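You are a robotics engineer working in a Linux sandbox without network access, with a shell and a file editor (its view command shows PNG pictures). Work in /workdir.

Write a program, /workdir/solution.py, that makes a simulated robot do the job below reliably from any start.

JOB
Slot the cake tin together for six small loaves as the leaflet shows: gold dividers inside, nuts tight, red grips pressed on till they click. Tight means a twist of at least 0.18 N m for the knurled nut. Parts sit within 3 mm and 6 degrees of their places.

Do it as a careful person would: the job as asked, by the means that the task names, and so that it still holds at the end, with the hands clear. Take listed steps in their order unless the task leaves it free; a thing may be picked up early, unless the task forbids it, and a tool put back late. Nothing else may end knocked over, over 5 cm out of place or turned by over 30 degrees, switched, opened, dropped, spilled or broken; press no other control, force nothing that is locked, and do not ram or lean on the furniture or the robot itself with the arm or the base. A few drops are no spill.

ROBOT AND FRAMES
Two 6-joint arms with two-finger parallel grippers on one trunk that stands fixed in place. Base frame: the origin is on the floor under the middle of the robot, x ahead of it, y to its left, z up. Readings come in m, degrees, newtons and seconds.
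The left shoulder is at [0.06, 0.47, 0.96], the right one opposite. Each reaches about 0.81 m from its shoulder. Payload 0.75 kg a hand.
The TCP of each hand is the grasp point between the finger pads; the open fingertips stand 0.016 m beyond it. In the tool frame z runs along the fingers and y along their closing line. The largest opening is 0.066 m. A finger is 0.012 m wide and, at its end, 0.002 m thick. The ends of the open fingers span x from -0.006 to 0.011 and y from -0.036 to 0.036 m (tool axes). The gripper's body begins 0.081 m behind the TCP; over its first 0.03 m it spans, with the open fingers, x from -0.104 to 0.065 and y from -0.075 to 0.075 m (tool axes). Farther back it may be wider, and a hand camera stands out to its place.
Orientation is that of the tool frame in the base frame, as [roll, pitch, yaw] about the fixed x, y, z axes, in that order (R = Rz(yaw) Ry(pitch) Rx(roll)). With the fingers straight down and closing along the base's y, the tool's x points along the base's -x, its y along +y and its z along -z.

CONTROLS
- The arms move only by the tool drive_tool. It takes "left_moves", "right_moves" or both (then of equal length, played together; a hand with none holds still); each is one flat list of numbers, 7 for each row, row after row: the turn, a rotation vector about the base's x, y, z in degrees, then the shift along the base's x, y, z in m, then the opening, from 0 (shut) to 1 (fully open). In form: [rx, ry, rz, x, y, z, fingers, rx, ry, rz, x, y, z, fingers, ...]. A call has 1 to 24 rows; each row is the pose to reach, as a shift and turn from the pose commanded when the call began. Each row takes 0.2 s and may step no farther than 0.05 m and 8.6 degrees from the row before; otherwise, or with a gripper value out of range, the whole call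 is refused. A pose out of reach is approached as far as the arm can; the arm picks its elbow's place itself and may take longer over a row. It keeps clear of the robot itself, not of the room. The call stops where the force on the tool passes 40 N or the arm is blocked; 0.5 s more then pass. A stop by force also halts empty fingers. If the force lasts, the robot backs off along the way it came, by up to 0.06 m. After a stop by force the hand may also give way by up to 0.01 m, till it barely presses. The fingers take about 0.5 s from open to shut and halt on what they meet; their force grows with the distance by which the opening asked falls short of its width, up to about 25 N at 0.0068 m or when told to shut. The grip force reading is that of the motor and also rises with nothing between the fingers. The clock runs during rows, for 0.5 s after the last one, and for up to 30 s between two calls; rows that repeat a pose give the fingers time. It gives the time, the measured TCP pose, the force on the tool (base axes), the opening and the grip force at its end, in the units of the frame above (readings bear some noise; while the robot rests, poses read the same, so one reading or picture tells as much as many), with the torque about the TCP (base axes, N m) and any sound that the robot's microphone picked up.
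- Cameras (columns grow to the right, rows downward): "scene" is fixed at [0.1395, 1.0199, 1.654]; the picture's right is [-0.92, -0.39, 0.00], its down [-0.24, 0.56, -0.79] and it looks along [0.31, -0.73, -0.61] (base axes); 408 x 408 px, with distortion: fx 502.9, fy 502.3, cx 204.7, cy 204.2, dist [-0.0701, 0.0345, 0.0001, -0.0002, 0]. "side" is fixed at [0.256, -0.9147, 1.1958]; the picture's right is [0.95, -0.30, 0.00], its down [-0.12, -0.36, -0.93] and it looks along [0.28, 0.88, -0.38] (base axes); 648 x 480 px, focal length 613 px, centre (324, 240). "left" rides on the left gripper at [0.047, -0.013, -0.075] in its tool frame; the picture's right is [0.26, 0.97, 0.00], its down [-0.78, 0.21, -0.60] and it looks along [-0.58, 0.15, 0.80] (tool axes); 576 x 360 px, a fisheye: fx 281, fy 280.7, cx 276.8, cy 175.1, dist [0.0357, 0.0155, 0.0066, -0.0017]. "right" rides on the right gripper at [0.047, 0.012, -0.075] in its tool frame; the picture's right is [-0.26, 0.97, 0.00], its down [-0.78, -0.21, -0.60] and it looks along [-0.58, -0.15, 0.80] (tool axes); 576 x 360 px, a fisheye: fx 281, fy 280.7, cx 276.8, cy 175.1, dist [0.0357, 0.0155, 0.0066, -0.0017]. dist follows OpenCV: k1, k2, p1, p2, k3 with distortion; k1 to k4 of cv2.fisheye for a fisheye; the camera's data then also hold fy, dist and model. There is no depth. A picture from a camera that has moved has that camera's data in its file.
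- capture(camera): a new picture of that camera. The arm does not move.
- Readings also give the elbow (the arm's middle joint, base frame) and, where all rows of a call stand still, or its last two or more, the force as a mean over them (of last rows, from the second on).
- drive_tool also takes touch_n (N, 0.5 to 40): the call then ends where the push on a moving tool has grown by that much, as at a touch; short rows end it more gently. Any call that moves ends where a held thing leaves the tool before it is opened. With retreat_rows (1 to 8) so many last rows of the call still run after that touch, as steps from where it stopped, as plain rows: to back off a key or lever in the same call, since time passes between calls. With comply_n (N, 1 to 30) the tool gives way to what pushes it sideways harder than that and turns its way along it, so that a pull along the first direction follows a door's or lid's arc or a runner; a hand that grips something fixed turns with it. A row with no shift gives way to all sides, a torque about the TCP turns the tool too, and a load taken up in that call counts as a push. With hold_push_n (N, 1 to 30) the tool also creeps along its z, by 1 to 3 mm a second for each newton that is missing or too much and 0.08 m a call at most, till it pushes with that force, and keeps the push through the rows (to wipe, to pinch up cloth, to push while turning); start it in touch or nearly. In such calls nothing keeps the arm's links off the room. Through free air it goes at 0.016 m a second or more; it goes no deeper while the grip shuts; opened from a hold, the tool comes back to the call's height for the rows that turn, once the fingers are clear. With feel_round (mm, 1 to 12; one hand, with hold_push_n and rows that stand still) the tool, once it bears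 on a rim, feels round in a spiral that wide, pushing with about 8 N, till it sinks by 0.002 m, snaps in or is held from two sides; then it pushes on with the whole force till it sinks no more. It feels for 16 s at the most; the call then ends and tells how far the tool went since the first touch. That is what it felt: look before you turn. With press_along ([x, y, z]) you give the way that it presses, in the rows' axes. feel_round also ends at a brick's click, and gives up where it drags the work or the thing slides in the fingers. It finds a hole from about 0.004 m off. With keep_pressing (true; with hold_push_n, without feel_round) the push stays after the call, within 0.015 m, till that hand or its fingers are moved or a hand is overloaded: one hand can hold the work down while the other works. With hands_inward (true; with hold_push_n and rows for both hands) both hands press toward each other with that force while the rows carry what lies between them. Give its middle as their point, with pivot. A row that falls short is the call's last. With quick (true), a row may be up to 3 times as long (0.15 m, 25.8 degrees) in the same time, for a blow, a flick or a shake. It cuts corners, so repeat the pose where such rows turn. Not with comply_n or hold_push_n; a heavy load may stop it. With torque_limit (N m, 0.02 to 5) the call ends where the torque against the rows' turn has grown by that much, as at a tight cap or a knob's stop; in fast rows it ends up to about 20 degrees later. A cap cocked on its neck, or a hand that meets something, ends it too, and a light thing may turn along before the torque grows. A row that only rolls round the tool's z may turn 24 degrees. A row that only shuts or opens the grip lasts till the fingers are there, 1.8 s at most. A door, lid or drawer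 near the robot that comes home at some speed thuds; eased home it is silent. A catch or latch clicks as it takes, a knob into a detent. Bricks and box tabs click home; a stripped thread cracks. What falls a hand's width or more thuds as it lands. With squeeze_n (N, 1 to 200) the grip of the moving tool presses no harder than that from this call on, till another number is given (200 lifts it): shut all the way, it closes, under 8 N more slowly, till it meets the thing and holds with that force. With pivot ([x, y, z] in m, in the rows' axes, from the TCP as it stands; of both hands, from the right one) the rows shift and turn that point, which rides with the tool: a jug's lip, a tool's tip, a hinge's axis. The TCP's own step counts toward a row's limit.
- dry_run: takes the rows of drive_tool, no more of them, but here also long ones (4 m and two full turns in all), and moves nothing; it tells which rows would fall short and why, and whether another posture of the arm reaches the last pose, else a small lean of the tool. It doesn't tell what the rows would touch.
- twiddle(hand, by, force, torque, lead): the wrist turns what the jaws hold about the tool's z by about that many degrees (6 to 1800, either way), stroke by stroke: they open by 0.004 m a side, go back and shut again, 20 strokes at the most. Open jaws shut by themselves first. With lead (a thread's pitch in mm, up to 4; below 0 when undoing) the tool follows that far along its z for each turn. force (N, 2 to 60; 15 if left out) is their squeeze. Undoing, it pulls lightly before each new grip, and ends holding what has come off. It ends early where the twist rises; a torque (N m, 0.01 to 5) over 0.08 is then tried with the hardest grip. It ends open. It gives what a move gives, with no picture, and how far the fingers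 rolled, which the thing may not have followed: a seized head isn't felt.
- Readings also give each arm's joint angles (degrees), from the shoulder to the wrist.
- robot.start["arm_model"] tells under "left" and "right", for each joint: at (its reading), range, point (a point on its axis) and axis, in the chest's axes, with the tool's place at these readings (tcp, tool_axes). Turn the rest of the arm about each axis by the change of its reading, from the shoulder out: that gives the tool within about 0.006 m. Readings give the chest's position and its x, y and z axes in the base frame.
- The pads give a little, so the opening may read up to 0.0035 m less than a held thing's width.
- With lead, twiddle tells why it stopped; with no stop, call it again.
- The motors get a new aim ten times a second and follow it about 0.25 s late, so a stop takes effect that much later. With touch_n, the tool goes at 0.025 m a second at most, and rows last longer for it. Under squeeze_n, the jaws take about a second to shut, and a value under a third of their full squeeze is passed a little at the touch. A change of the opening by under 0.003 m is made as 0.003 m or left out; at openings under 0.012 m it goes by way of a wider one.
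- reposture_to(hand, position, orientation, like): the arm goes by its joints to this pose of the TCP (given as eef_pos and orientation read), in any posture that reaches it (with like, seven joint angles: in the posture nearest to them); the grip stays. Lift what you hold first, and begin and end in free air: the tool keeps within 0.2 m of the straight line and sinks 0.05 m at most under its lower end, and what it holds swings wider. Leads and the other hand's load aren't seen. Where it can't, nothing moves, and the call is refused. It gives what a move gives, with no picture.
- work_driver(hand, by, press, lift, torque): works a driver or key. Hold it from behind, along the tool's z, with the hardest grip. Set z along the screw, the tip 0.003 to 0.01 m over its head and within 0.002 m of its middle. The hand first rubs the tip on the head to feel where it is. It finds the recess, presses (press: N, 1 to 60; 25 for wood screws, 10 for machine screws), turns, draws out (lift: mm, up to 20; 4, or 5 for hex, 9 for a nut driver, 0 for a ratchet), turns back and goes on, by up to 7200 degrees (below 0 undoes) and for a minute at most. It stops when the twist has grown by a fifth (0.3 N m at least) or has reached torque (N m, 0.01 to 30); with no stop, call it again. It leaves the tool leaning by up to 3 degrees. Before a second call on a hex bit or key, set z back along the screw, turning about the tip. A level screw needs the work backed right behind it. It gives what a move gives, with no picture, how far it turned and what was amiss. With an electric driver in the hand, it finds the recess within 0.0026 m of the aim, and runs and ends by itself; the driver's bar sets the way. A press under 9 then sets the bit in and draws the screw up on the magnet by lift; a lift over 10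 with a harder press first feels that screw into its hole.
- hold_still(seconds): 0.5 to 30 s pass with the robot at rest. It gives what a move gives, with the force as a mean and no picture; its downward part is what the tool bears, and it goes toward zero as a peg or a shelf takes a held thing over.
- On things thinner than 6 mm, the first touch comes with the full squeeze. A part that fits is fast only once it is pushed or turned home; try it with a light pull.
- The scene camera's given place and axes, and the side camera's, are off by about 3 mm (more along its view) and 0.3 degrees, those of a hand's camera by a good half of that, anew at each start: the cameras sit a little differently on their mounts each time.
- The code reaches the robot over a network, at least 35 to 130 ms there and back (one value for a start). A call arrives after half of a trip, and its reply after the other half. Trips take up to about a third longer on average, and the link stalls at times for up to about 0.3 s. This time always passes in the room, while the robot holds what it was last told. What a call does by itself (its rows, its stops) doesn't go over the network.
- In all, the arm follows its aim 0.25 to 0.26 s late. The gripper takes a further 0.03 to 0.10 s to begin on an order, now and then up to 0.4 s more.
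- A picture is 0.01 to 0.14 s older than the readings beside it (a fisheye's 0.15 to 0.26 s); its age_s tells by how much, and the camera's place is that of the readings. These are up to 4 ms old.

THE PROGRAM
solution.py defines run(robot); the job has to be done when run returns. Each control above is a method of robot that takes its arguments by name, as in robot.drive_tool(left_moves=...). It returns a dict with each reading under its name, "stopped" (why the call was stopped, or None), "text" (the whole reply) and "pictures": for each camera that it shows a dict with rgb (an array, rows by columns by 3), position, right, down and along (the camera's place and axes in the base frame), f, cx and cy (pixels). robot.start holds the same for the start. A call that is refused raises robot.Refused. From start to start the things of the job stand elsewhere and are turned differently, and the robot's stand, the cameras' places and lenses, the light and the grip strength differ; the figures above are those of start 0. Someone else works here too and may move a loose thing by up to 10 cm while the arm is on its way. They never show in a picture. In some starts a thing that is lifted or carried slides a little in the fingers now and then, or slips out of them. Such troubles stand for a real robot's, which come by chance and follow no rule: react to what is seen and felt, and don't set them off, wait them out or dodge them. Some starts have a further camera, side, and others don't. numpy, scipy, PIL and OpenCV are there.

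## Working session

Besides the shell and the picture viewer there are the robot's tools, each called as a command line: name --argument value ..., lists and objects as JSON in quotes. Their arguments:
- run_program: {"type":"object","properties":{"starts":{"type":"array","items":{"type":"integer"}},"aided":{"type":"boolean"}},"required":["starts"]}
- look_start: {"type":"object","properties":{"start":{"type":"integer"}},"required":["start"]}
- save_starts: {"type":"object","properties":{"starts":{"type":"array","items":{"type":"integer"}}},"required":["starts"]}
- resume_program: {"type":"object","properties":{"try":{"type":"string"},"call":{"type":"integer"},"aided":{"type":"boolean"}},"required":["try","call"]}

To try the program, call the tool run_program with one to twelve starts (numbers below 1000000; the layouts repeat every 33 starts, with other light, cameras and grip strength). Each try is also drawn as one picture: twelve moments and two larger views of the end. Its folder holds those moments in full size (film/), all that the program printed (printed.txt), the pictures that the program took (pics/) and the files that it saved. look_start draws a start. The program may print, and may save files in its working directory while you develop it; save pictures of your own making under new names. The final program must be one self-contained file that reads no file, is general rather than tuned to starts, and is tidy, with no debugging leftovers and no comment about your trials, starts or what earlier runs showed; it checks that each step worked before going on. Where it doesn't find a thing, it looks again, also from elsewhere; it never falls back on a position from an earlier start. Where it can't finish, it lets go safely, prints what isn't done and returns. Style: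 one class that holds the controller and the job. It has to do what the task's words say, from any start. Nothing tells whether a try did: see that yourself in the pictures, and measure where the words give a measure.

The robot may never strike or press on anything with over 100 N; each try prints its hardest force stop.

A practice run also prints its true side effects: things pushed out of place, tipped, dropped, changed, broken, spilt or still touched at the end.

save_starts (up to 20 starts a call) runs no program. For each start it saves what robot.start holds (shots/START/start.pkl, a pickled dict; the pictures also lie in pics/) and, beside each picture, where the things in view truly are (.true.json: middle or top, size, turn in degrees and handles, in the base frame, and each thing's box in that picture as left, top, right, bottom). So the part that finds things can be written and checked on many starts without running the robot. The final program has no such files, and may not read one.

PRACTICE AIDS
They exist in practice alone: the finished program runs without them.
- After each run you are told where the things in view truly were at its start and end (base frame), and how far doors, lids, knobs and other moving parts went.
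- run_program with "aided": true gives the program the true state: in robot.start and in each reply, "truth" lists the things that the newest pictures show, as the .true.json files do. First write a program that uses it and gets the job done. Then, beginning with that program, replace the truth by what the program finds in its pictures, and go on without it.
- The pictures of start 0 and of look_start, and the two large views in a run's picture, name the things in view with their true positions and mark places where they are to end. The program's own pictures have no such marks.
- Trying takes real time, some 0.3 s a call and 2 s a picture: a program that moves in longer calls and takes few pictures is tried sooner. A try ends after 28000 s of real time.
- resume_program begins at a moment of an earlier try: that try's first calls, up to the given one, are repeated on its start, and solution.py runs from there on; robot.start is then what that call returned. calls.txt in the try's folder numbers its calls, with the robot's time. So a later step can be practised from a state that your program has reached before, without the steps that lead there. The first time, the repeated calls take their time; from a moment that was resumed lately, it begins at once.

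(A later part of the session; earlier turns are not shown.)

```bash
cd /workdir; cat p4_d_tin.py p4_e_walls.py
```

```text
    # ---- turning the tin

    def corner_tracks(self, arm, frames):
        """The ways in which a hand can follow a stud or a nut through these poses of the plate, and how far."""
        others, tracks = self.obstacles(*(body for body in self.bodies if hangs_on(body, self.plate))), []
        walled = any(wall.parent is self.plate for wall in self.small.walls)
        turns = np.array([wrap(yaw_of(frame) - yaw_of(frames[0])) for frame in frames])
        # On a nut the hand turns with the tin, which trails, but keeps clockwise of it: that can only tighten the nut.
        turns -= np.clip(0.7 * turns, 0, 11 * DEG)
        for corner in self.corners:
            points = [apply(frame, corner.place + (NUT_SEAT + MM) * Z) for frame in frames]
            headings = bearing(arm, points[0]) + turns if corner.nut else [bearing(arm, point) for point in points]
            shallow = walled and corner.nut is None
            for lean, swing in product(range(0, 31 if shallow else 51, 10), range(-100, 61, 20) if corner.nut else (-25, 0, 25)):
                tools = [pinch(point, hand_axes(heading + swing * DEG, lean * DEG), (5.5 if walled else 12) * MM)
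                         for point, heading in zip(points, headings)]
                strains = []
                for tool in tools:
                    if effort(arm, tool) > 1 or min(room(tool, 0.04, others, TABLE + WALL_HIGH * walled)) < 5 * MM:
                        break
                    strains.append(effort(arm, tool))
                if len(strains) > 1:
                    cost = max(strains) ** 2 + lean / (25 if shallow else 50) + abs(swing) / 100 + bool(corner.nut)
                    width = 2 * (NUT_RADIUS if corner.nut else STUD_RADIUS)
                    tracks.append(Record(tools=np.array(tools), count=len(strains), cost=cost, width=width,
                                         opening=width + 0.018, squeeze=12 if corner.nut else 200))
        return tracks

    def plan_turn(self, frames):
        """A track for each hand, such that the two take the tin as far as they can through these poses."""
        plans = []
        for left, right in product(*(self.corner_tracks(arm, frames) for arm in self.arms)):
            clear = (hands_gap(left.tools, right.tools) > 0.015) & (left.tools[:, 1, 3] > right.tools[:, 1, 3] - 0.03)
            count = min(left.count, right.count, [*clear, False].index(False))
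            if count > 1:
                plans.append((count, -left.cost - right.cost, (left, right)))
        if not plans:
            raise RuntimeError("can't get both hands on the tin")
        count, _, pair = max(plans, key=lambda plan: plan[:2])
        for track in pair:
            track.tools = track.tools[:count]
        return pair

    def kept_clear(self, frames):
        """Poses of the tin, shifted to the right as far as it takes to clear the small stand and the loose parts."""
        bodies = [self.small, *(part for part in self.loose if part.parent is None and part.local[1, 3] > frames[0][1, 3])]
        points = np.vstack([apply(world(body), body.shape.points) for body in bodies])
        shifts = -np.outer(np.arange(0, 0.06, 2 * MM), Y)
        for frame in frames:
            local = apply(inverse(frame), points - shifts[:, None])
            clear = np.abs(local[..., :2]).max(2).min(1) > PLATE_HALF + 5 * MM
            yield shifted(frame, shifts[clear.argmax()])

    def turn_tin(self, goal, done=lambda: False):
        """Slides the tin towards a pose with both hands, each pinching a stud or a nut."""
        for attempt in range(8):
            start = self.plate.local
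            distance, angle = apart(start, goal)
            if distance < (8 + 2 * attempt) * MM and angle < (5 + attempt) * DEG or done():
                return
            trail = 5 * DEG * np.sign(wrap(yaw_of(goal) - yaw_of(start))) * any(corner.nut for corner in self.corners)
            shares = np.linspace(0, 1, int(max(distance / 0.012, angle / (6 * DEG))) + 3)
            frames = [pose(between(start, goal, min(1, 2 * share))[:3, 3], between(start, goal, share))
                      @ flat(0, 0, 0, share * trail) for share in shares]
            holds = list(zip(self.arms, self.plan_turn([start, *self.kept_clear(frames[1:])])))
            if not self.pinch_corners(holds):
                continue
            before = self.hand_line()
            reply = self.drive({arm.side: self.route(arm, [self.plate.local @ inverse(start) @ tool
                                                           for tool in track.tools[1:]], 0.016) for arm, track in holds}, True)
            self.relax(*self.arms)
            self.plate.local = self.hand_line() @ inverse(before) @ self.plate.local
            self.let_go([track.opening for _, track in holds], *self.arms, height=0.06)
            self.loosen(self.plate, planar(9, 4) if reply["stopped"] else planar(3, 1.5))
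            for stand in (self.small, self.large):
                self.loosen(stand, planar(1.5, 0.5))
            self.confirm(self.plate, *self.arms)
        raise RuntimeError("the tin doesn't follow the hands")

    def pinch_corners(self, holds):
        """Shuts hands on studs or nuts, given as (arm, track). False if the tin has moved or they miss."""
        start, arms = self.plate.local, [arm for arm, _ in holds]
        for arm, track in holds:
            arm.opening = track.opening
        self.fly([(arm, shifted(track.tools[0], 0.055 * Z)) for arm, track in holds])
        if not self.confirm(self.plate, *arms) or apart(self.plate.local, start)[0] > 8 * MM:
            return False
        goals = [(arm, self.plate.local @ inverse(start) @ track.tools[0]) for arm, track in holds]
        if self.close_on(goals, [track.width for _, track in holds], [track.squeeze for _, track in holds]):
            return True
        self.let_go([track.opening for _, track in holds], *arms, height=0.06)
        self.loosen(self.plate, planar(3, 1.5))
        self.confirm(self.plate, *arms)
        return False

    def hand_line(self):
        """The level frame between the two hands' pads."""
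        a, b = (apply(arm.hand.local, PAD) for arm in self.arms)
        return flat(*(a + b)[:2] / 2, 0, np.arctan2(*(a - b)[1::-1]))

    def tin_places(self):
        """Places beside the small stand at which the tin can turn, from the nearest to the farthest."""
        side = apply(self.small.local, (self.small.shape.boxes[0, 1, 0], 0, 0))[1]
        return [(max(self.front + back, 0.385), side - SWEEP, TABLE) for back in (0.01, 0.035, 0.06)]

    def present(self, tasks, strain):
        """Turns the tin, where needed, till the left hand can do one of the tasks, and returns that one."""
        for attempt in range(4):
            ready = [task for task in tasks if strain(self.plate.local, task) <= 1]
            if ready:
                return ready[0]
            choices, yaw = [], yaw_of(self.plate.local)
            for frame in self.kept_clear([flat(x, y + nearer, z, yaw + angle * DEG) for (x, y, z), nearer, angle in
                                          product(self.tin_places(), (0, 0.035), range(-170, 171, 10))]):
                angle = wrap(yaw_of(frame) - yaw) / DEG
                strains = np.array([strain(frame, task) for task in tasks])
                gain = np.interp(strains, (0.5, 0.85, 1, 3), (1, 0.8, 0.1, 0)).sum()
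                choices.append((gain - abs(angle + 10) / 250 - 2 * apart(frame, self.plate.local)[0], frame))
            self.turn_tin(max(choices, key=lambda choice: choice[0])[1],
                          lambda: min(strain(self.plate.local, task) for task in tasks) < 0.75)
        raise RuntimeError("can't turn the tin to where the hand reaches")

    def work_pose(self):
        """A pose for the tin in which each arm works along one set of walls."""
        choices = []
        for place, yaw in product(self.tin_places(), range(-60, -34, 5)):
            frame = flat(*place, yaw * DEG)
            cost = sum(self.wall_hold(arm, wall, [frame @ seat]).cost for arm, wall, seat in (
                (self.left, self.small.walls[0], wall_seat(LONG_ROWS[0], False)),
                (self.left, self.small.walls[0], wall_seat(LONG_ROWS[-1], False)),
                (self.right, self.large.walls[0], wall_seat(CROSS_ROWS[0], True)),
                (self.right, self.large.walls[0], wall_seat(CROSS_ROWS[-1], True))))
            choices.append((cost + abs(yaw + 45) / 100 + 6 * max(0, self.front + 0.04 - place[0]), frame))
        return facing(min(choices, key=lambda choice: choice[0])[1], yaw_of(self.plate.local))

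    def make_room(self, work):
        """Clears the table where the tin is going to turn, and where the small stand may have to slide."""
        self.search_loose(lambda: len(self.parts("nut")) >= 4 and len(self.parts("grip")) >= 2, 4)
        centres = np.linspace(self.plate.local[:2, 3], work[:2, 3], 5)
        slide = self.stand_slide(work)

        def in_the_way(part):
            points = apply(world(part), part.shape.points[::4])
            ahead = min(self.board_edge(point - share * slide)[0] for point in points for share in (0, 0.5, 1))
            return (part.parent is None or not part.flat) and (
                length(centres - points[:, None, :2]).min() < SWEEP + 0.01 or (slide.any() and ahead < 8 * MM))

        for _ in range(10):
            blocking = [part for part in self.loose if in_the_way(part)]
            if not blocking:
                break
            self.move_part(blocking[0])
        self.park(self.left)
        short = SWEEP + 3 * MM - off_board(self.large.local, self.large.shape, work[:3, 3])[0]
        if short > 4 * MM:
            self.slide_stand(self.right, self.large, self.large.walls[1], -min(short, 0.037) * self.large.local[:3, 1])

    # ---- walls

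    def wall_hold(self, arm, wall, frames, surroundings=()):
        """The best hold, in its own frame, of a wall that is to be at these poses, with these points around it."""
        crossing = wall.shape is CROSS_WALL
        choices = []
        for offset, lean, heading in product((-60, -45, -30, -18, 18, 30, 45) if crossing else (-60, -45, -15, 0, 15, 45),
                                             range(0, 41, 8), (0, np.pi)):
            hold = flat(0, 0, 0, heading) @ pinch((offset * MM, 0, WALL_HIGH - 8 * MM), hand_axes(0, lean * DEG), 9 * MM)
            tools = [frame @ hold for frame in frames]
            strain = max(effort(arm, tool) for tool in tools + [shifted(tools[-1], 0.075 * Z), shifted(tools[0], 0.02 * Z)])
            swing = max(abs(wrap(yaw_of(frame) + heading - bearing(arm, frame[:3, 3]))) for frame in frames)
            cost = strain ** 2 + 10 * max(0, strain - 1) + (offset / 50) ** 2 + lean / 80 + swing / 5
            choices.append(Record(tool=hold, strain=strain, cost=cost, tools=tools))
        for choice in sorted(choices, key=lambda choice: choice.cost):
            if all(min(room(tool, WALL_OPENING, points, TABLE)) > 6 * MM for tool, points in zip(choice.tools, surroundings)):
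                return choice
        raise RuntimeError("no room to hold a wall")

    def pinch_wall(self, arm, wall, goal, around_goal):
        """Shuts a hand on a wall's top edge, in a way that also suits the pose to which the wall is to go."""
        for _ in range(4):
            seen = world(wall)
            hold = self.wall_hold(arm, wall, [seen, goal], [self.obstacles(wall), around_goal]).tool
            arm.opening = WALL_OPENING
            self.fly([(arm, shifted(seen @ hold, 0.05 * Z))])
            if self.confirm(wall.parent, arm) and apart(world(wall), seen)[0] < 0.015:
                if self.close_on([(arm, world(wall) @ hold)], 2 * MM):
                    return
                self.let_go(WALL_OPENING, arm, height=0.06)
                self.loosen(wall.parent, planar(3, 1))
        raise RuntimeError("can't get hold of a wall")

    def slide_stand(self, arm, stand, wall, shift):
        """Slides a stand over the table by one of its walls."""
        self.pinch_wall(arm, wall, shifted(world(wall), shift), self.backdrop)
        before, way, lead = arm.hand.local, unit(shift), length(shift) + 3 * MM
        for _ in range(4):
            self.drive({arm.side: self.route(arm, [shifted(before, lead * way)], 8 * MM)}, True)
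            moved = (arm.hand.local - before)[:3, 3] * (1, 1, 0) - 2 * MM * way
            if (shift - moved) @ way < 3 * MM:
                break
            lead += 0.7 * (shift - moved) @ way
        self.relax(arm)
        stand.local = shifted(stand.local, moved)
        self.loosen(stand, planar(4, 2))
        self.let_go(WALL_OPENING, arm, height=0.06)
        self.confirm(stand, arm)

    def stand_slide(self, tin):
        """How far the small stand has to come nearer for the left hand to take its farthest wall."""
        wall = self.small.walls[-1]
        seat = facing(tin @ wall_seat(self.far_first(LONG_ROWS, False, tin)[0], False), yaw_of(world(wall)))
        for distance in (0, *np.arange(0.02, 0.11, 0.01)):
            shift = -distance * self.small.local[:3, 1]
            if self.wall_hold(self.left, wall, [shifted(world(wall), shift), seat]).strain < 0.97:
                break
        return shift

    @staticmethod
    def far_first(rows, crossing, tin):
        return sorted(rows, key=lambda row: -(tin @ wall_seat(row, crossing))[0, 3])

    def lift_wall(self, arm, wall, seat):
        self.pinch_wall(arm, wall, self.plate.local @ seat, self.obstacles(wall))
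        frame = inverse(arm.hand.local) @ world(wall)
        # The pads have squared the wall up between them.
        grasped = apply(inverse(frame), PAD) * (1, 0, 1)
        square = turn(np.cross(frame[:3, 1], np.sign(frame[1, 1]) * Y)) @ frame[:3, :3]
        self.hold(arm, wall, pose(PAD - square @ grasped, square))
        self.loosen(wall, spread(0, 0), anew=True)
        self.rise(0.03, arm, step=8 * MM)
        self.rise(0.06, arm, step=0.02)

    def find_in_hand(self, arm, view):
        """Finds a nut or a grip between the fingers, in the hand's own picture."""
        doubt = np.sqrt(np.diag(self.doubt)[arm.pad.rows])
        for slip in (2.5, 5):
            self.loosen(arm.pad, spread((slip, 0.25, slip), (0.3, slip, 0.3)), anew=True)
            result = self.weigh([view], [arm.held], 2000)
            if result.count.sum() > 8 and result.total > 0.4:
                arm.pad.local = arm.pad.local @ nudge((result.gain @ result.state)[arm.pad.rows])
                break
        self.loosen(arm.pad, doubt, anew=True)

    def see_held(self, arm, *watchers):
        """Looks how a held part sits in the fingers, allowing for more slip till it is found."""
        part = arm.held
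        for attempt in range(3):
            if attempt:
                self.go([(arm, within_reach(arm, shifted(arm.hand.local, 8 * MM * Z) @ flat(0, 0, 0, 3 * DEG)))])
            views = self.views(arm, *watchers)
            if part.name != "wall":
                self.find_in_hand(arm, views[0])
            for slip in (1, 3, 9) if part.name == "wall" else (1, 2):
                self.loosen(self.plate, planar(0.7, 0.2) * (slip if attempt else slip == 1))
                self.loosen(arm.pad, slip * spread((0.7, 0, 0.7), (0, 0.7, 0)))
                result = self.weigh(views, without(self.bodies, part) + [part], 1500 * slip)
                count, share = self.evidence(result, arm.pad)
                if count > 8 and share > (0.5 if watchers else 0.35) and self.evidence(result, self.plate)[1] > 0.4:
                    self.believe(result)
                    return
        raise RuntimeError(f"can't see the {part.name} in the hand")

    def tool_for(self, arm, seat):
        """The tool pose that brings the held part to a place on the plate."""
        return self.plate.local @ seat @ inverse(world(arm.held)) @ arm.hand.local

    def bring_over(self, arm, tool, target, height, heading=None):
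        """Carries the held part to a height above a tool pose, while the other hand watches the target."""
        watcher = self.other(arm)
        watcher.opening = OPEN
        poses = [shifted(tool, rise * Z) for rise in (0, 0.06, 0.12)]
        self.fly([(watcher, self.viewpoint(watcher, target, 0.27, heading, 45, poses))], CARRY_HEIGHT)
        self.fly([(arm, shifted(tool, height * Z))], CARRY_HEIGHT)

    def lower_wall(self, arm, wall, seat):
        """Lowers the held wall into its seat, setting it straight before each narrow place. Returns the height left."""
        goal = self.plate.local @ seat
        heading = yaw_of(facing(goal @ flat(0, 0, 0, np.pi / 2), bearing(self.other(arm), goal[:3, 3])))
        self.bring_over(arm, self.tool_for(arm, seat), goal[:3, 3] + 0.06 * Z, 0.098, heading)
        gates = [0.084, 0.074, 0.039] if wall.shape is CROSS_WALL else [0.084, 0.02]
        for _ in range(len(gates) + 2):
            self.see_held(arm, self.other(arm))
            tool = self.tool_for(arm, seat)
            height = gates.pop(0)
            self.go([(arm, within_reach(arm, shifted(tool, height * Z)))], 0.9 * MM, 0.012, rounds=4)
            if gates and gates[0] > 0.07:
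                continue
            end = gates[0] + 4 * MM if gates else 0
            left = self.lower(arm, shifted(tool, end * Z))
            if left > 4 * MM:
                gates.insert(0, left + end + 6 * MM)
            elif not gates:
                break
        return (arm.hand.local - tool)[2, 3]

    def seat_error(self, wall, seat, *arms):
        """Looks at a wall in the tin. Returns the largest distance of its corners from their places."""
        self.look(*arms)
        return length(apply(wall.local, wall.shape.points) - apply(seat, wall.shape.points)).max()

    def place_wall(self, arm, wall, row):
        seat = wall_seat(row, wall.shape is CROSS_WALL)
        seat = inverse(self.plate.local) @ facing(self.plate.local @ seat, yaw_of(world(wall)))
        for _ in range(4):
            self.lift_wall(arm, wall, seat)
            left = self.lower_wall(arm, wall, seat)
            hang(wall, self.plate)
            if left < 4 * MM:
                wall.local = shifted(seat, (wall.local - seat)[:3, 3] @ seat[:3, 0] * seat[:3, 0])
            self.loosen(wall, spread((1.5, 0.6, 2 + left / MM / 2), (1, 0.7, 0.3)), anew=True)
            self.let_go(0.016, arm, height=0.06)
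            if self.seat_error(wall, seat, *self.arms) < 2.4 * MM:
                return
        raise RuntimeError("a wall doesn't go into its place")
```

```bash
cd /workdir; cat p4_f_nuts.py p4_g_grips.py p4_h_job.py s6.py devwrap.py
```

```text
    # ---- nuts

    def stud_tool(self, frame, corner, height=NUT_SEAT):
        """The upright tool pose that holds a nut at a height on a stud."""
        place = apply(frame, corner.place + (height + NUT_HOLD) * Z)
        return pose(place, hand_axes(bearing(self.left, place)))

    def stud_strain(self, frame, corner):
        """How awkward it is to work at a stud; beyond the table's edge, a push on it would tip the tin."""
        tool = self.stud_tool(frame, corner, NUT_START + 0.015)
        return max(effort(self.left, tool), 1 + (self.front - 0.06 - tool[0, 3]) / 0.04)

    def choose_nut_hold(self, nut):
        holds = self.part_holds(nut, (0,)) if nut.flat else []
        for hold in holds:
            hold.tool = pose(world(nut)[:3, 3] + NUT_HOLD * Z - MM * hold.tool[:3, 0], hold.tool)
        return min(holds, key=lambda hold: hold.cost, default=None)

    def steady(self, tools):
        """Has the right hand hold the tin by a corner, well clear of these poses of the left hand."""
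        arm = self.right
        for _ in range(3):
            start, choices = self.plate.local, []
            for track in self.corner_tracks(arm, [start, start]):
                gap = min(hands_gap(shifted(track.tools[0], rise * Z), tools).min() for rise in (0, 0.06))
                if gap > 0.012:
                    choices.append((track.cost - 4 * apart(track.tools[0], tools[0])[0] + 0.01 / gap, track))
            if not choices:
                break
            if self.pinch_corners([(arm, min(choices, key=lambda choice: choice[0])[1])]):
                return
        raise RuntimeError("can't hold the tin still")

    def upright(self, place, angle, ahead=0.0):
        """The left arm's joint readings with the tool upright, its last joint at an angle and a place so far along its x."""
        arm = self.left
        for shift in (ahead, 0):
            joints = np.r_[joints_for(arm, pose(place, hand_axes(bearing(arm, place))))[:5], angle]
            place = place - shift * true_pose(arm, joints, arm.errors)[:3, 0]
        return joints

    def roll(self, joints, fast, **options):
        """Turns the left hand's last joint, which shakes the other joints' play out. Fast rows may do nothing but roll."""
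        arm = self.left
        last = self.aim_for(arm, joints, 0)
        count = int(abs(last - arm.aim)[5] / ((23 if fast else 7) * DEG)) + 2
        aims = np.linspace(np.r_[last[:5], arm.aim[5]], last, count) if fast else np.linspace(arm.aim, last, count)[1:]
        reply = self.send({arm.side: [*aims, last]}, True, **options)
        arm.slack[:5] = 0
        return reply

    def set_nut(self, corner):
        """Sets the held nut on a stud. True if it has sunk on to the thread."""
        arm, nut = self.left, self.left.held
        for height in (0.014, *[0.007] * 8):
            self.see_held(arm)
            miss = apply(self.plate.local, corner.place + NUT_START * Z) - world(nut)[:3, 3]
            tool = shifted(arm.hand.local, miss)
            tool = pose(tool[:3, 3], turn(np.cross(tool[:3, 2], -Z)) @ tool[:3, :3])
            self.go([(arm, shifted(tool, height * Z))], 0.7 * MM, 0.012)
            if height < 0.01 and abs(self.lower(arm, shifted(tool, -3 * MM * Z), 6 * MM) - 3 * MM) < 2.2 * MM:
                return True
        return False

    def regrip(self, nut, squeeze, ahead, above):
        """Lets go of a nut on its stud, turns the hand back, and takes the nut so far along and below the TCP."""
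        arm = self.left

        def goal():
            return true_pose(arm, self.upright(world(nut)[:3, 3] + above * Z, -STROKE, ahead), arm.errors)

        if arm.opening == 0:
            place = apply(arm.hand.local, arm.ahead * X)
            self.loosen(self.plate, planar(0.5, 0.2) * length((place - world(nut)[:3, 3])[:2]) / MM)
            self.fingers(NUT_OPENING, arm)
            self.roll(self.upright(np.r_[place[:2], goal()[2, 3]], -STROKE, ahead), True)
            self.learn_lag(arm)
        for _ in range(3):
            self.loosen(self.plate, planar(1, 0.4))
            self.loosen(nut, spread((0, 0, 0.5), 0))
            self.confirm(self.plate, arm)
            miss = np.abs(goal() - arm.hand.local)[:3, 3]
            if miss.max() > 7 * MM:
                arm.opening = NUT_OPENING
                self.rise(max(0, 0.03 + (goal() - arm.hand.local)[2, 3]), arm)
                self.fly([(arm, shifted(goal(), 0.03 * Z))])
                self.confirm(self.plate, arm)
                self.close_on([(arm, goal())], 2 * NUT_RADIUS, squeeze)
            else:
                if np.any(miss > MM * np.array([1.5, 1.5, 2])):
                    self.go([(arm, goal())], 1.2 * MM, rounds=3)
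                self.fingers(0, arm, squeeze=squeeze)
            if abs(arm.gap - 0.025) < 4 * MM:
                arm.ahead = ahead
                return
            self.let_go(NUT_OPENING, arm)
            self.loosen(self.plate, planar(4, 2))
        raise RuntimeError("can't get hold of a nut on its stud")

    def screw(self, nut, angle, fast=False, **options):
        """Turns the nut in the left hand about its stud, till the last joint is at an angle."""
        arm, before = self.left, self.left.joints[5]
        reply = self.roll(self.upright(arm.axis, angle, arm.ahead * (not fast)), fast, **options)
        height = nut.local[2, 3] - (arm.joints[5] - before) / (2 * np.pi) * PITCH
        nut.local = pose((*nut.local[:2, 3], max(NUT_SEAT, height)))
        return reply

    def tighten(self, nut):
        """One slow stroke with the hardest grip, in small steps once the nut bites. Returns the twist that it has borne."""
        arm, last, most, free = self.left, 0, 0, False
        self.regrip(nut, 200, 2.2 * MM, NUT_HOLD)
        arm.axis = apply(arm.hand.local, arm.ahead * X)
        while most < TIGHT_TWIST and last > most - 0.08 and arm.aim[5] < STROKE - 3 * DEG:
            step = 84 if free else np.interp(last, (0.1, 0.2), (6.5, 2.5))
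            reply = self.screw(nut, min(STROKE, (arm.aim - arm.bias)[5] + step * DEG), **{"torque_limit": 0.07} if free else {})
            twist = 0 if reply["stopped"] else reply["left_wrist_torque"][2] - WRIST_FRICTION
            last, most, free = twist, max(most, min(last + 0.02, twist)), twist < 0.06 and not reply["stopped"]
            if arm.gap < 0.021 or length((apply(arm.hand.local, arm.ahead * X) - arm.axis)[:2]) > 5 * MM:
                break
        return most

    def screw_down(self, nut):
        """Runs the nut down and tightens it. True once it sits on the walls and has borne the twist."""
        arm, twists = self.left, []
        if arm.opening == 0:
            self.fingers(0, arm, squeeze=LIGHT_SQUEEZE)
            arm.axis, arm.ahead = arm.hand.local[:3, 3], 0
            self.screw(nut, STROKE, True, torque_limit=0.17)
        for _ in range(16):
            if nut.local[2, 3] > NUT_SEAT + 2 * MM:
                self.regrip(nut, LIGHT_SQUEEZE, 0.7 * MM, NUT_HOLD + MM)
                arm.axis = world(nut)[:3, 3] + (NUT_HOLD + MM) * Z
                self.screw(nut, STROKE, True, torque_limit=0.17)
            else:
                twists.append(self.tighten(nut))
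                if max(twists) > TIGHT_TWIST or sum(twist > 0.85 * TIGHT_TWIST for twist in twists) > 2:
                    return True
        return False

    def fit_nut_on(self, corner):
        arm = self.left
        if corner.nut is None:
            self.fetch("nut", self.choose_nut_hold)
        tool = self.stud_tool(self.plate.local, corner, NUT_START)
        self.fly([(arm, shifted(tool @ flat(0, 0, 0, -100 * DEG), 0.03 * Z))], CARRY_HEIGHT)
        self.steady(np.array([tool @ flat(0, 0, 0, angle * DEG) for angle in range(0, 360, 30)]))
        if corner.nut is None:
            if not self.set_nut(corner):
                raise RuntimeError("a nut doesn't go on to its stud")
            corner.nut, arm.held = arm.held, None
            self.install(corner.nut, pose(corner.place + NUT_START * Z), spread((0.2, 0.2, 0.7), 0))
        corner.tight = self.screw_down(corner.nut)
        self.relax(*self.arms)
        self.let_go(NUT_OPENING, *self.arms, height=0.06)
        self.loosen(self.plate, planar(2, 1))
        self.confirm(self.plate, *self.arms)

    # ---- grips

    def grip_tools(self, frame, side):
        """Tool poses, by their lean, that hold a grip in its place on a side wall."""
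        seat = frame @ grip_seat(side.row)
        heading = yaw_of(facing(seat, bearing(self.left, seat[:3, 3])))
        return {lean: pinch(seat[:3, 3], hand_axes(heading, lean * DEG), 5 * MM) for lean in range(0, 33, 8)}

    def grip_efforts(self, frame, side):
        return {lean: effort(self.left, shifted(tool, 0.02 * Z)) + lean / 150
                for lean, tool in self.grip_tools(frame, side).items()}

    def grip_strain(self, frame, side):
        """How awkward it is to press on a grip there; it takes the table under that place to bear the push."""
        overhang = self.front - 0.035 - apply(frame, (0, side.row, 0))[0]
        return max(1 + overhang / 0.04, min(self.grip_efforts(frame, side).values()))

    def choose_grip_hold(self, grip, side):
        if not grip.flat or world(grip)[2, 2] < 0.9:
            return None
        efforts = self.grip_efforts(self.plate.local, side)
        leans = [lean for lean in efforts if efforts[lean] <= max(1, min(efforts.values()))]
        return min(self.part_holds(grip, leans, by_ends=False), key=lambda hold: hold.cost + 2 * efforts[hold.lean] ** 2,
                   default=None)

    def press(self, arm, clicks):
        """Pushes straight down, harder and harder, till one more click is heard, the hand slips or the push is very firm."""
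        lowest = arm.hand.local[2, 3] - 7 * MM
        for force in range(4, 61, 4):
            lead = SOFTNESS * (-force * jacobian(arm, arm.joints)[2])
            aim = self.aim_for(arm, arm.joints, np.clip(lead / (0.2 * DEG), -1, 1)) + lead
            reply = self.send({arm.side: [aim] * 2}, True)
            if (self.clicks > clicks or reply["stopped"] or reply[arm.side + "_ft_force"][2] > 34
                    or arm.hand.local[2, 3] < lowest):
                break
        self.relax(arm)
        return self.clicks > clicks

    def set_grip(self, side):
        """Brings the held grip's slot down over a side wall. Returns its seat, or None if it doesn't go on."""
        arm, grip = self.left, self.left.held
        heading = yaw_of(self.grip_tools(self.plate.local, side)[0] @ inverse(arm.hand.local) @ world(grip))
        seat = inverse(self.plate.local) @ facing(self.plate.local @ grip_seat(side.row), heading)
        self.bring_over(arm, self.tool_for(arm, seat), apply(self.plate.local, seat[:3, 3]), 0.04)
        for height in (0.026, *[0.018] * 5):
            self.see_held(arm, self.right)
            tool = self.tool_for(arm, seat)
            self.go([(arm, shifted(tool, height * Z))], 0.8 * MM, 0.012)
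            if height < 0.02 and self.lower(arm, tool, 6 * MM) < 7 * MM:
                return seat
        return None

    def press_from_above(self, side):
        """Presses on a grip that sits on its wall with the shut fingertips. True if it clicks."""
        arm, efforts = self.left, self.grip_efforts(self.plate.local, side)
        axes = self.grip_tools(self.plate.local, side)[min(efforts, key=efforts.get)][:3, :3]
        arm.opening = 0
        for height in (0.05, 0.012):
            tool = pinch(apply(world(side.grip), GRIP_HALF[2] * Z), axes, 0)
            self.fly([(arm, shifted(tool, height * Z))])
            self.confirm(self.plate, arm)
        clicks = self.clicks
        self.lower(arm, shifted(pinch(apply(world(side.grip), GRIP_HALF[2] * Z), axes, 0), -3 * MM * Z), 6 * MM)
        clicked = self.press(arm, clicks)
        self.rise(0.05, arm)
        return clicked

    def fit_grip_on(self, side):
        arm = self.left
        if side.grip is None:
            hold = self.fetch("grip", lambda grip: self.choose_grip_hold(grip, side))
            clicks, seat = self.clicks, self.set_grip(side)
            if seat is None:
                raise RuntimeError("a grip doesn't go on to its wall")
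            side.grip, side.clicked = arm.held, self.press(arm, clicks)
            self.install(side.grip, seat, spread((2, 0.5, 2), (2, 2, 1)))
            self.let_go(hold.opening, arm, height=0.06)
            self.seat_error(side.grip, seat, *self.arms)
        for _ in range(2):
            side.clicked = side.clicked or self.press_from_above(side)
        if not side.clicked:
            raise RuntimeError("a grip doesn't click")

    # ---- the steps of the leaflet

    def prepare(self):
        self.survey()
        work = self.work_pose()
        self.make_room(work)
        self.turn_tin(work)

    def long_walls(self):
        self.park(self.right)
        silver = [wall for wall in self.small.walls[::-1] if not wall.gold]
        gold = next(wall for wall in self.small.walls if wall.gold)
        slide = self.stand_slide(self.plate.local)
        if slide.any():
            self.slide_stand(self.left, self.small, self.small.walls[0], slide)
        for wall, row in zip(silver, self.far_first(LONG_ROWS[::2], False, self.plate.local)):
            self.place_wall(self.left, wall, row)
        back = (self.small.home - self.small.local)[:3, 3]
        if length(back) > 0.042:
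            self.slide_stand(self.left, self.small, gold, back - 0.034 * unit(back))
        self.place_wall(self.left, gold, LONG_ROWS[1])

    def cross_walls(self):
        self.park(self.left)
        for golden, rows in ((False, CROSS_ROWS[::3]), (True, CROSS_ROWS[1:3])):
            walls = [wall for wall in self.large.walls[::-1] if wall.gold == golden]
            for wall, row in zip(walls, self.far_first(rows, True, self.plate.local)):
                self.place_wall(self.right, wall, row)

    def nuts(self):
        while bare := [corner for corner in self.corners if not corner.tight]:
            self.fit_nut_on(self.present(bare, self.stud_strain))

    def grips(self):
        while bare := [side for side in self.sides if not side.clicked]:
            self.fit_grip_on(self.present(bare, self.grip_strain))
VERBOSE=True; KEEP=False
def script(j,index):
    if index==0: j.take_weight(j.arms)
    for k,step in enumerate((j.prepare,j.long_walls,j.cross_walls,j.nuts,j.grips)):
        if k>=index: step(); j.checkpoint(k+1); print(j.grid())
    j.park(*j.arms); shout('DONE',j.grid())


# ---- dev only
import pickle, glob, os
np.set_printoptions(precision=1, suppress=True, linewidth=200)
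_print=print; _log=open('log.txt','w')
def print(*a): _print(*a,file=_log,flush=True)
def shout(*a): print(*a); _print(*a)
class Proxy:
    def __init__(self, robot): self.r=robot; self.start=robot.start; self.n=0; self.truth=robot.start.get('truth') or []; self.clock=robot.start.get('clock',0); self.last=None; self.log=[]; self.Refused=robot.Refused
    def __getattr__(self, name):
        def call(**k):
            r=getattr(self.r,name)(**k); self.n+=1; self.last=name
            if r.get('truth') and name=='capture': self.truth=r['truth']
            self.clock=r.get('clock',self.clock)
            if name!='capture': self.reply=r
            if r.get('stopped') and 'torque grew' not in r['stopped']: print('   [stop] %.0fs'%self.clock, r['stopped'][11:75])
            if r.get('heard'): print('   [sound] %.0fs #%d'%(self.clock,self.n),r['heard'])
            return r
        return call
TRUE={'floor plate':('tin floor plate',),'small stand':('small wall stand',),'large stand':('large wall stand',),'wall':('side wall','end wall','middle divider','cross divider'),'nut':('knurled nut',),'grip':('tin grip',)}
class Dev(TinFitter):
    def err(self,node):
        F=world(node); c=apply(F,(0,0,{'wall':0.035,'floor plate':0.042,'small stand':0.014,'large stand':0.014}.get(node.name,0)))
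        T=[t for t in self.robot.truth if t['name'] in TRUE[node.name]]
        if not T: return '?'
        t=min(T,key=lambda t:length(t['centre']-c)); per=np.pi/2 if node.name=='floor plate' else np.pi
        return '%s y%.1f t%d'%((c-t['centre'])/MM,wrap(yaw_of(F)-t['yaw']*DEG,per)/DEG,t['tilt'])
    def look(self,*arms):
        r=TinFitter.look(self,*arms)
        if VERBOSE>1 or r.total<0.5: print('   look %d %s %.2f n%d strain %.1f'%(self.robot.n,''.join(a.side[0] for a in arms),r.total,r.count.sum(),r.strain),' '.join('%d'%(100*s) if c>8 else '-' for s,c in zip(r.share,r.count)))
        if KEEP: self.robot.log.append(dict(n=self.robot.n,views=[(v.shot,world(v.node),v.free>0.5,v.solids) for v in r.views],bodies=[(world(b),b.name,b.shape) for b in self.bodies],truth=self.robot.truth))
        return r
    def calibrate(self,arm,view):
        b=arm.errors[:6]/DEG; TinFitter.calibrate(self,arm,view); self.say('calibrate',arm.side,b,arm.errors[:6]/DEG)
    def say(self,*a): print('%4.0fs #%d'%(self.robot.clock,self.robot.n),*a)
    def press(self,arm,clicks):
        z=arm.hand.local[2,3]; n=self.robot.n; ok=TinFitter.press(self,arm,clicks); self.say(' press',ok,'steps',self.robot.n-n-1,'sank %.1f'%((z-arm.hand.local[2,3])/MM),'lean %.0f'%(angle_between(arm.hand.local[:3,2],-Z)/DEG)); return ok
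    def lower(self,arm,goal,stage=12*MM):
        left=TinFitter.lower(self,arm,goal,stage)
        if VERBOSE and arm.held is not None and arm.held.name!='wall': self.say('  lower left %.1f'%(left/MM),(arm.hand.local-goal)[:2,3]/MM,'Fz',self.robot.reply[arm.side+'_ft_force'][2])
        return left
    def screw(self,nut,angle,fast=False,**k):
        z=nut.local[2,3]; r=TinFitter.screw(self,nut,angle,fast,**k); A=self.left
        self.tw=getattr(self,'tw',[])+['%.1f'%((z-NUT_SEAT)/MM) if fast else '%d:%d/%d%s'%(A.joints[5]/DEG,15.5/DEG*(A.aim-A.bias-A.joints)[5],100*r['left_wrist_torque'][2],'S'*bool(r['stopped']))]; return r
    def tighten(self,nut):
        t=TinFitter.tighten(self,nut); A=self.left
        if VERBOSE: self.say('  ',*self.tw,'| z %.1f twist %.2f'%((nut.local[2,3]-NUT_SEAT)/MM,t),'walk',(apply(A.hand.local,A.ahead*X)-A.axis)/MM,'gap %.1f'%(A.gap/MM))
        self.tw=[]; return t
    def see_held(self,arm,*w):
        TinFitter.see_held(self,arm,*w)
        if VERBOSE>1 or VERBOSE and arm.held.name=='grip': self.say(' held',self.err(arm.held),'| plate',self.err(self.plate),'| pad',(step_of(arm.pad.local)-np.r_[PAD,0,0,0])/spread(1,1))
    def lower_wall(self,arm,wall,seat):
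        left=TinFitter.lower_wall(self,arm,wall,seat); self.say(' lowered left %.1f'%(left/MM),'F',np.array(self.robot.reply[arm.side+'_ft_force'])); return left
    def seat_error(self,wall,seat,*arms):
        e=TinFitter.seat_error(self,wall,seat,*arms); self.say(' seat err %.1f'%(e/MM),step_of(inverse(seat)@wall.local)/spread(1,1),'true',self.err(wall),'| plate',self.err(self.plate)); return e
    def close_on(self,goals,width,squeeze=200):
        ok=TinFitter.close_on(self,goals,width,squeeze)
        if VERBOSE>1 or not ok: self.say(' close',ok,[(a.side[0],'%.1f'%(a.gap/MM),(a.hand.local-g)[:3,3]/MM) for a,g in goals])
        return ok
    def slide_stand(self,arm,stand,wall,shift):
        b=stand.local; TinFitter.slide_stand(self,arm,stand,wall,shift); self.say('slid',stand.name,shift/MM,'got',(stand.local-b)[:2,3]/MM,'%.1f'%(wrap(yaw_of(stand.local)-yaw_of(b))/DEG),self.err(wall))
    def turn_tin(self,goal,*a):
        TinFitter.turn_tin(self,goal,*a); self.say('turned',goal[:2,3]/MM,'%.0f'%(yaw_of(goal)/DEG),'off',(self.plate.local-goal)[:2,3]/MM,'%.1f'%(wrap(yaw_of(self.plate.local)-yaw_of(goal))/DEG),self.err(self.plate),self.nut_angles())
    def move_part(self,part):
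        self.say('move',part.name,world(part)[:3,3]/MM,self.err(part)); ok=TinFitter.move_part(self,part); self.say(' moved',ok,[(world(p)[:3,3]/MM,self.err(p)) for p in self.loose[-1:]]); return ok
    def nut_angles(self):
        T=self.robot.truth; P=[t for t in T if 'plate' in t['name']]; out=[]
        for c in self.corners:
            N=[t for t in T if 'nut' in t['name'] and c.nut and length(t['centre']-world(c.nut)[:3,3])<0.015]
            out.append('%d@%d'%((N[0]['yaw']-P[0]['yaw'])%360,1000*N[0]['centre'][2]) if N and P else '-')
        return out
    def fit_nut_on(self,c):
        TinFitter.fit_nut_on(self,c); self.say('nut',c.tight,self.nut_angles(),self.err(self.plate))
    def grid(self):
        T=self.robot.truth; P=[t for t in T if 'plate' in t['name']]; W=[t for t in T if t['name'] in TRUE['wall'] and length(t['centre']-self.plate.local[:3,3])<0.13]
        if not P or not W: return '?'
        L=(np.array([t['centre'] for t in W])-P[0]['centre'])@self.plate.local[:3,:3]; seats=np.array([(0,r,-0.0032) for r in LONG_ROWS]+[(r,0,-0.0032) for r in CROSS_ROWS])
        D=np.array([l-seats[length(seats-l).argmin()] for l in L])/MM
        return 'grid %s max %.1f'%(D.mean(0),length(D).max())
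    def checkpoint(self,index):
        if self.robot.last!='drive_tool': self.fingers(self.left.opening,self.left)
        state={k:v for k,v in self.__dict__.items() if k!='robot'}
        pickle.dump((index,state,self.robot.n),open('ck_%.2f.pkl'%self.robot.clock,'wb'))
        print('== checkpoint %d call %d t=%.0f'%(index,self.robot.n,self.robot.clock))
def run(robot):
    proxy=Proxy(robot); index=0
    if robot.start.get('clock',0)<1: job=Dev(proxy)
    else:
        f=max(glob.glob('/workdir/runs/*/ck_%.2f.pkl'%robot.start['clock']),key=os.path.getmtime)
        index,state,proxy.n=pickle.load(open(f,'rb')); job=Dev.__new__(Dev); job.__dict__.update(state); job.robot=proxy; job.readings=robot.start; job.clicks=getattr(job,'clicks',0); job.sides=getattr(job,'sides',[Record(row=row, grip=None, clicked=False) for row in LONG_ROWS[::2]]); job.take_weight(job.arms)
        for a in job.arms: a.bias=getattr(a,'bias',np.zeros(6))
        for n in job.bodies+job.loose: n.shape=next(k for k in (PLATE,LONG_WALL,CROSS_WALL,SMALL_STAND,LARGE_STAND,NUT,TAKEN_NUT,GRIP) if k.lines.shape==n.shape.lines.shape and k.boxes.shape==n.shape.boxes.shape)
    try: script(job,index)
    except Exception as e:
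        pickle.dump((index,{k:v for k,v in job.__dict__.items() if k!='robot'},proxy.n),open('ck_9999.pkl','wb'))
        import traceback; shout('CRASH %.0fs'%proxy.clock,repr(e)[:150],'/'.join('%s:%d'%(f.name,f.lineno) for f in traceback.extract_tb(e.__traceback__)[1:]))
    finally:
        if KEEP: pickle.dump(proxy.log,open('log.pkl','wb'))
        print('end calls',proxy.n,'t',proxy.clock)
```

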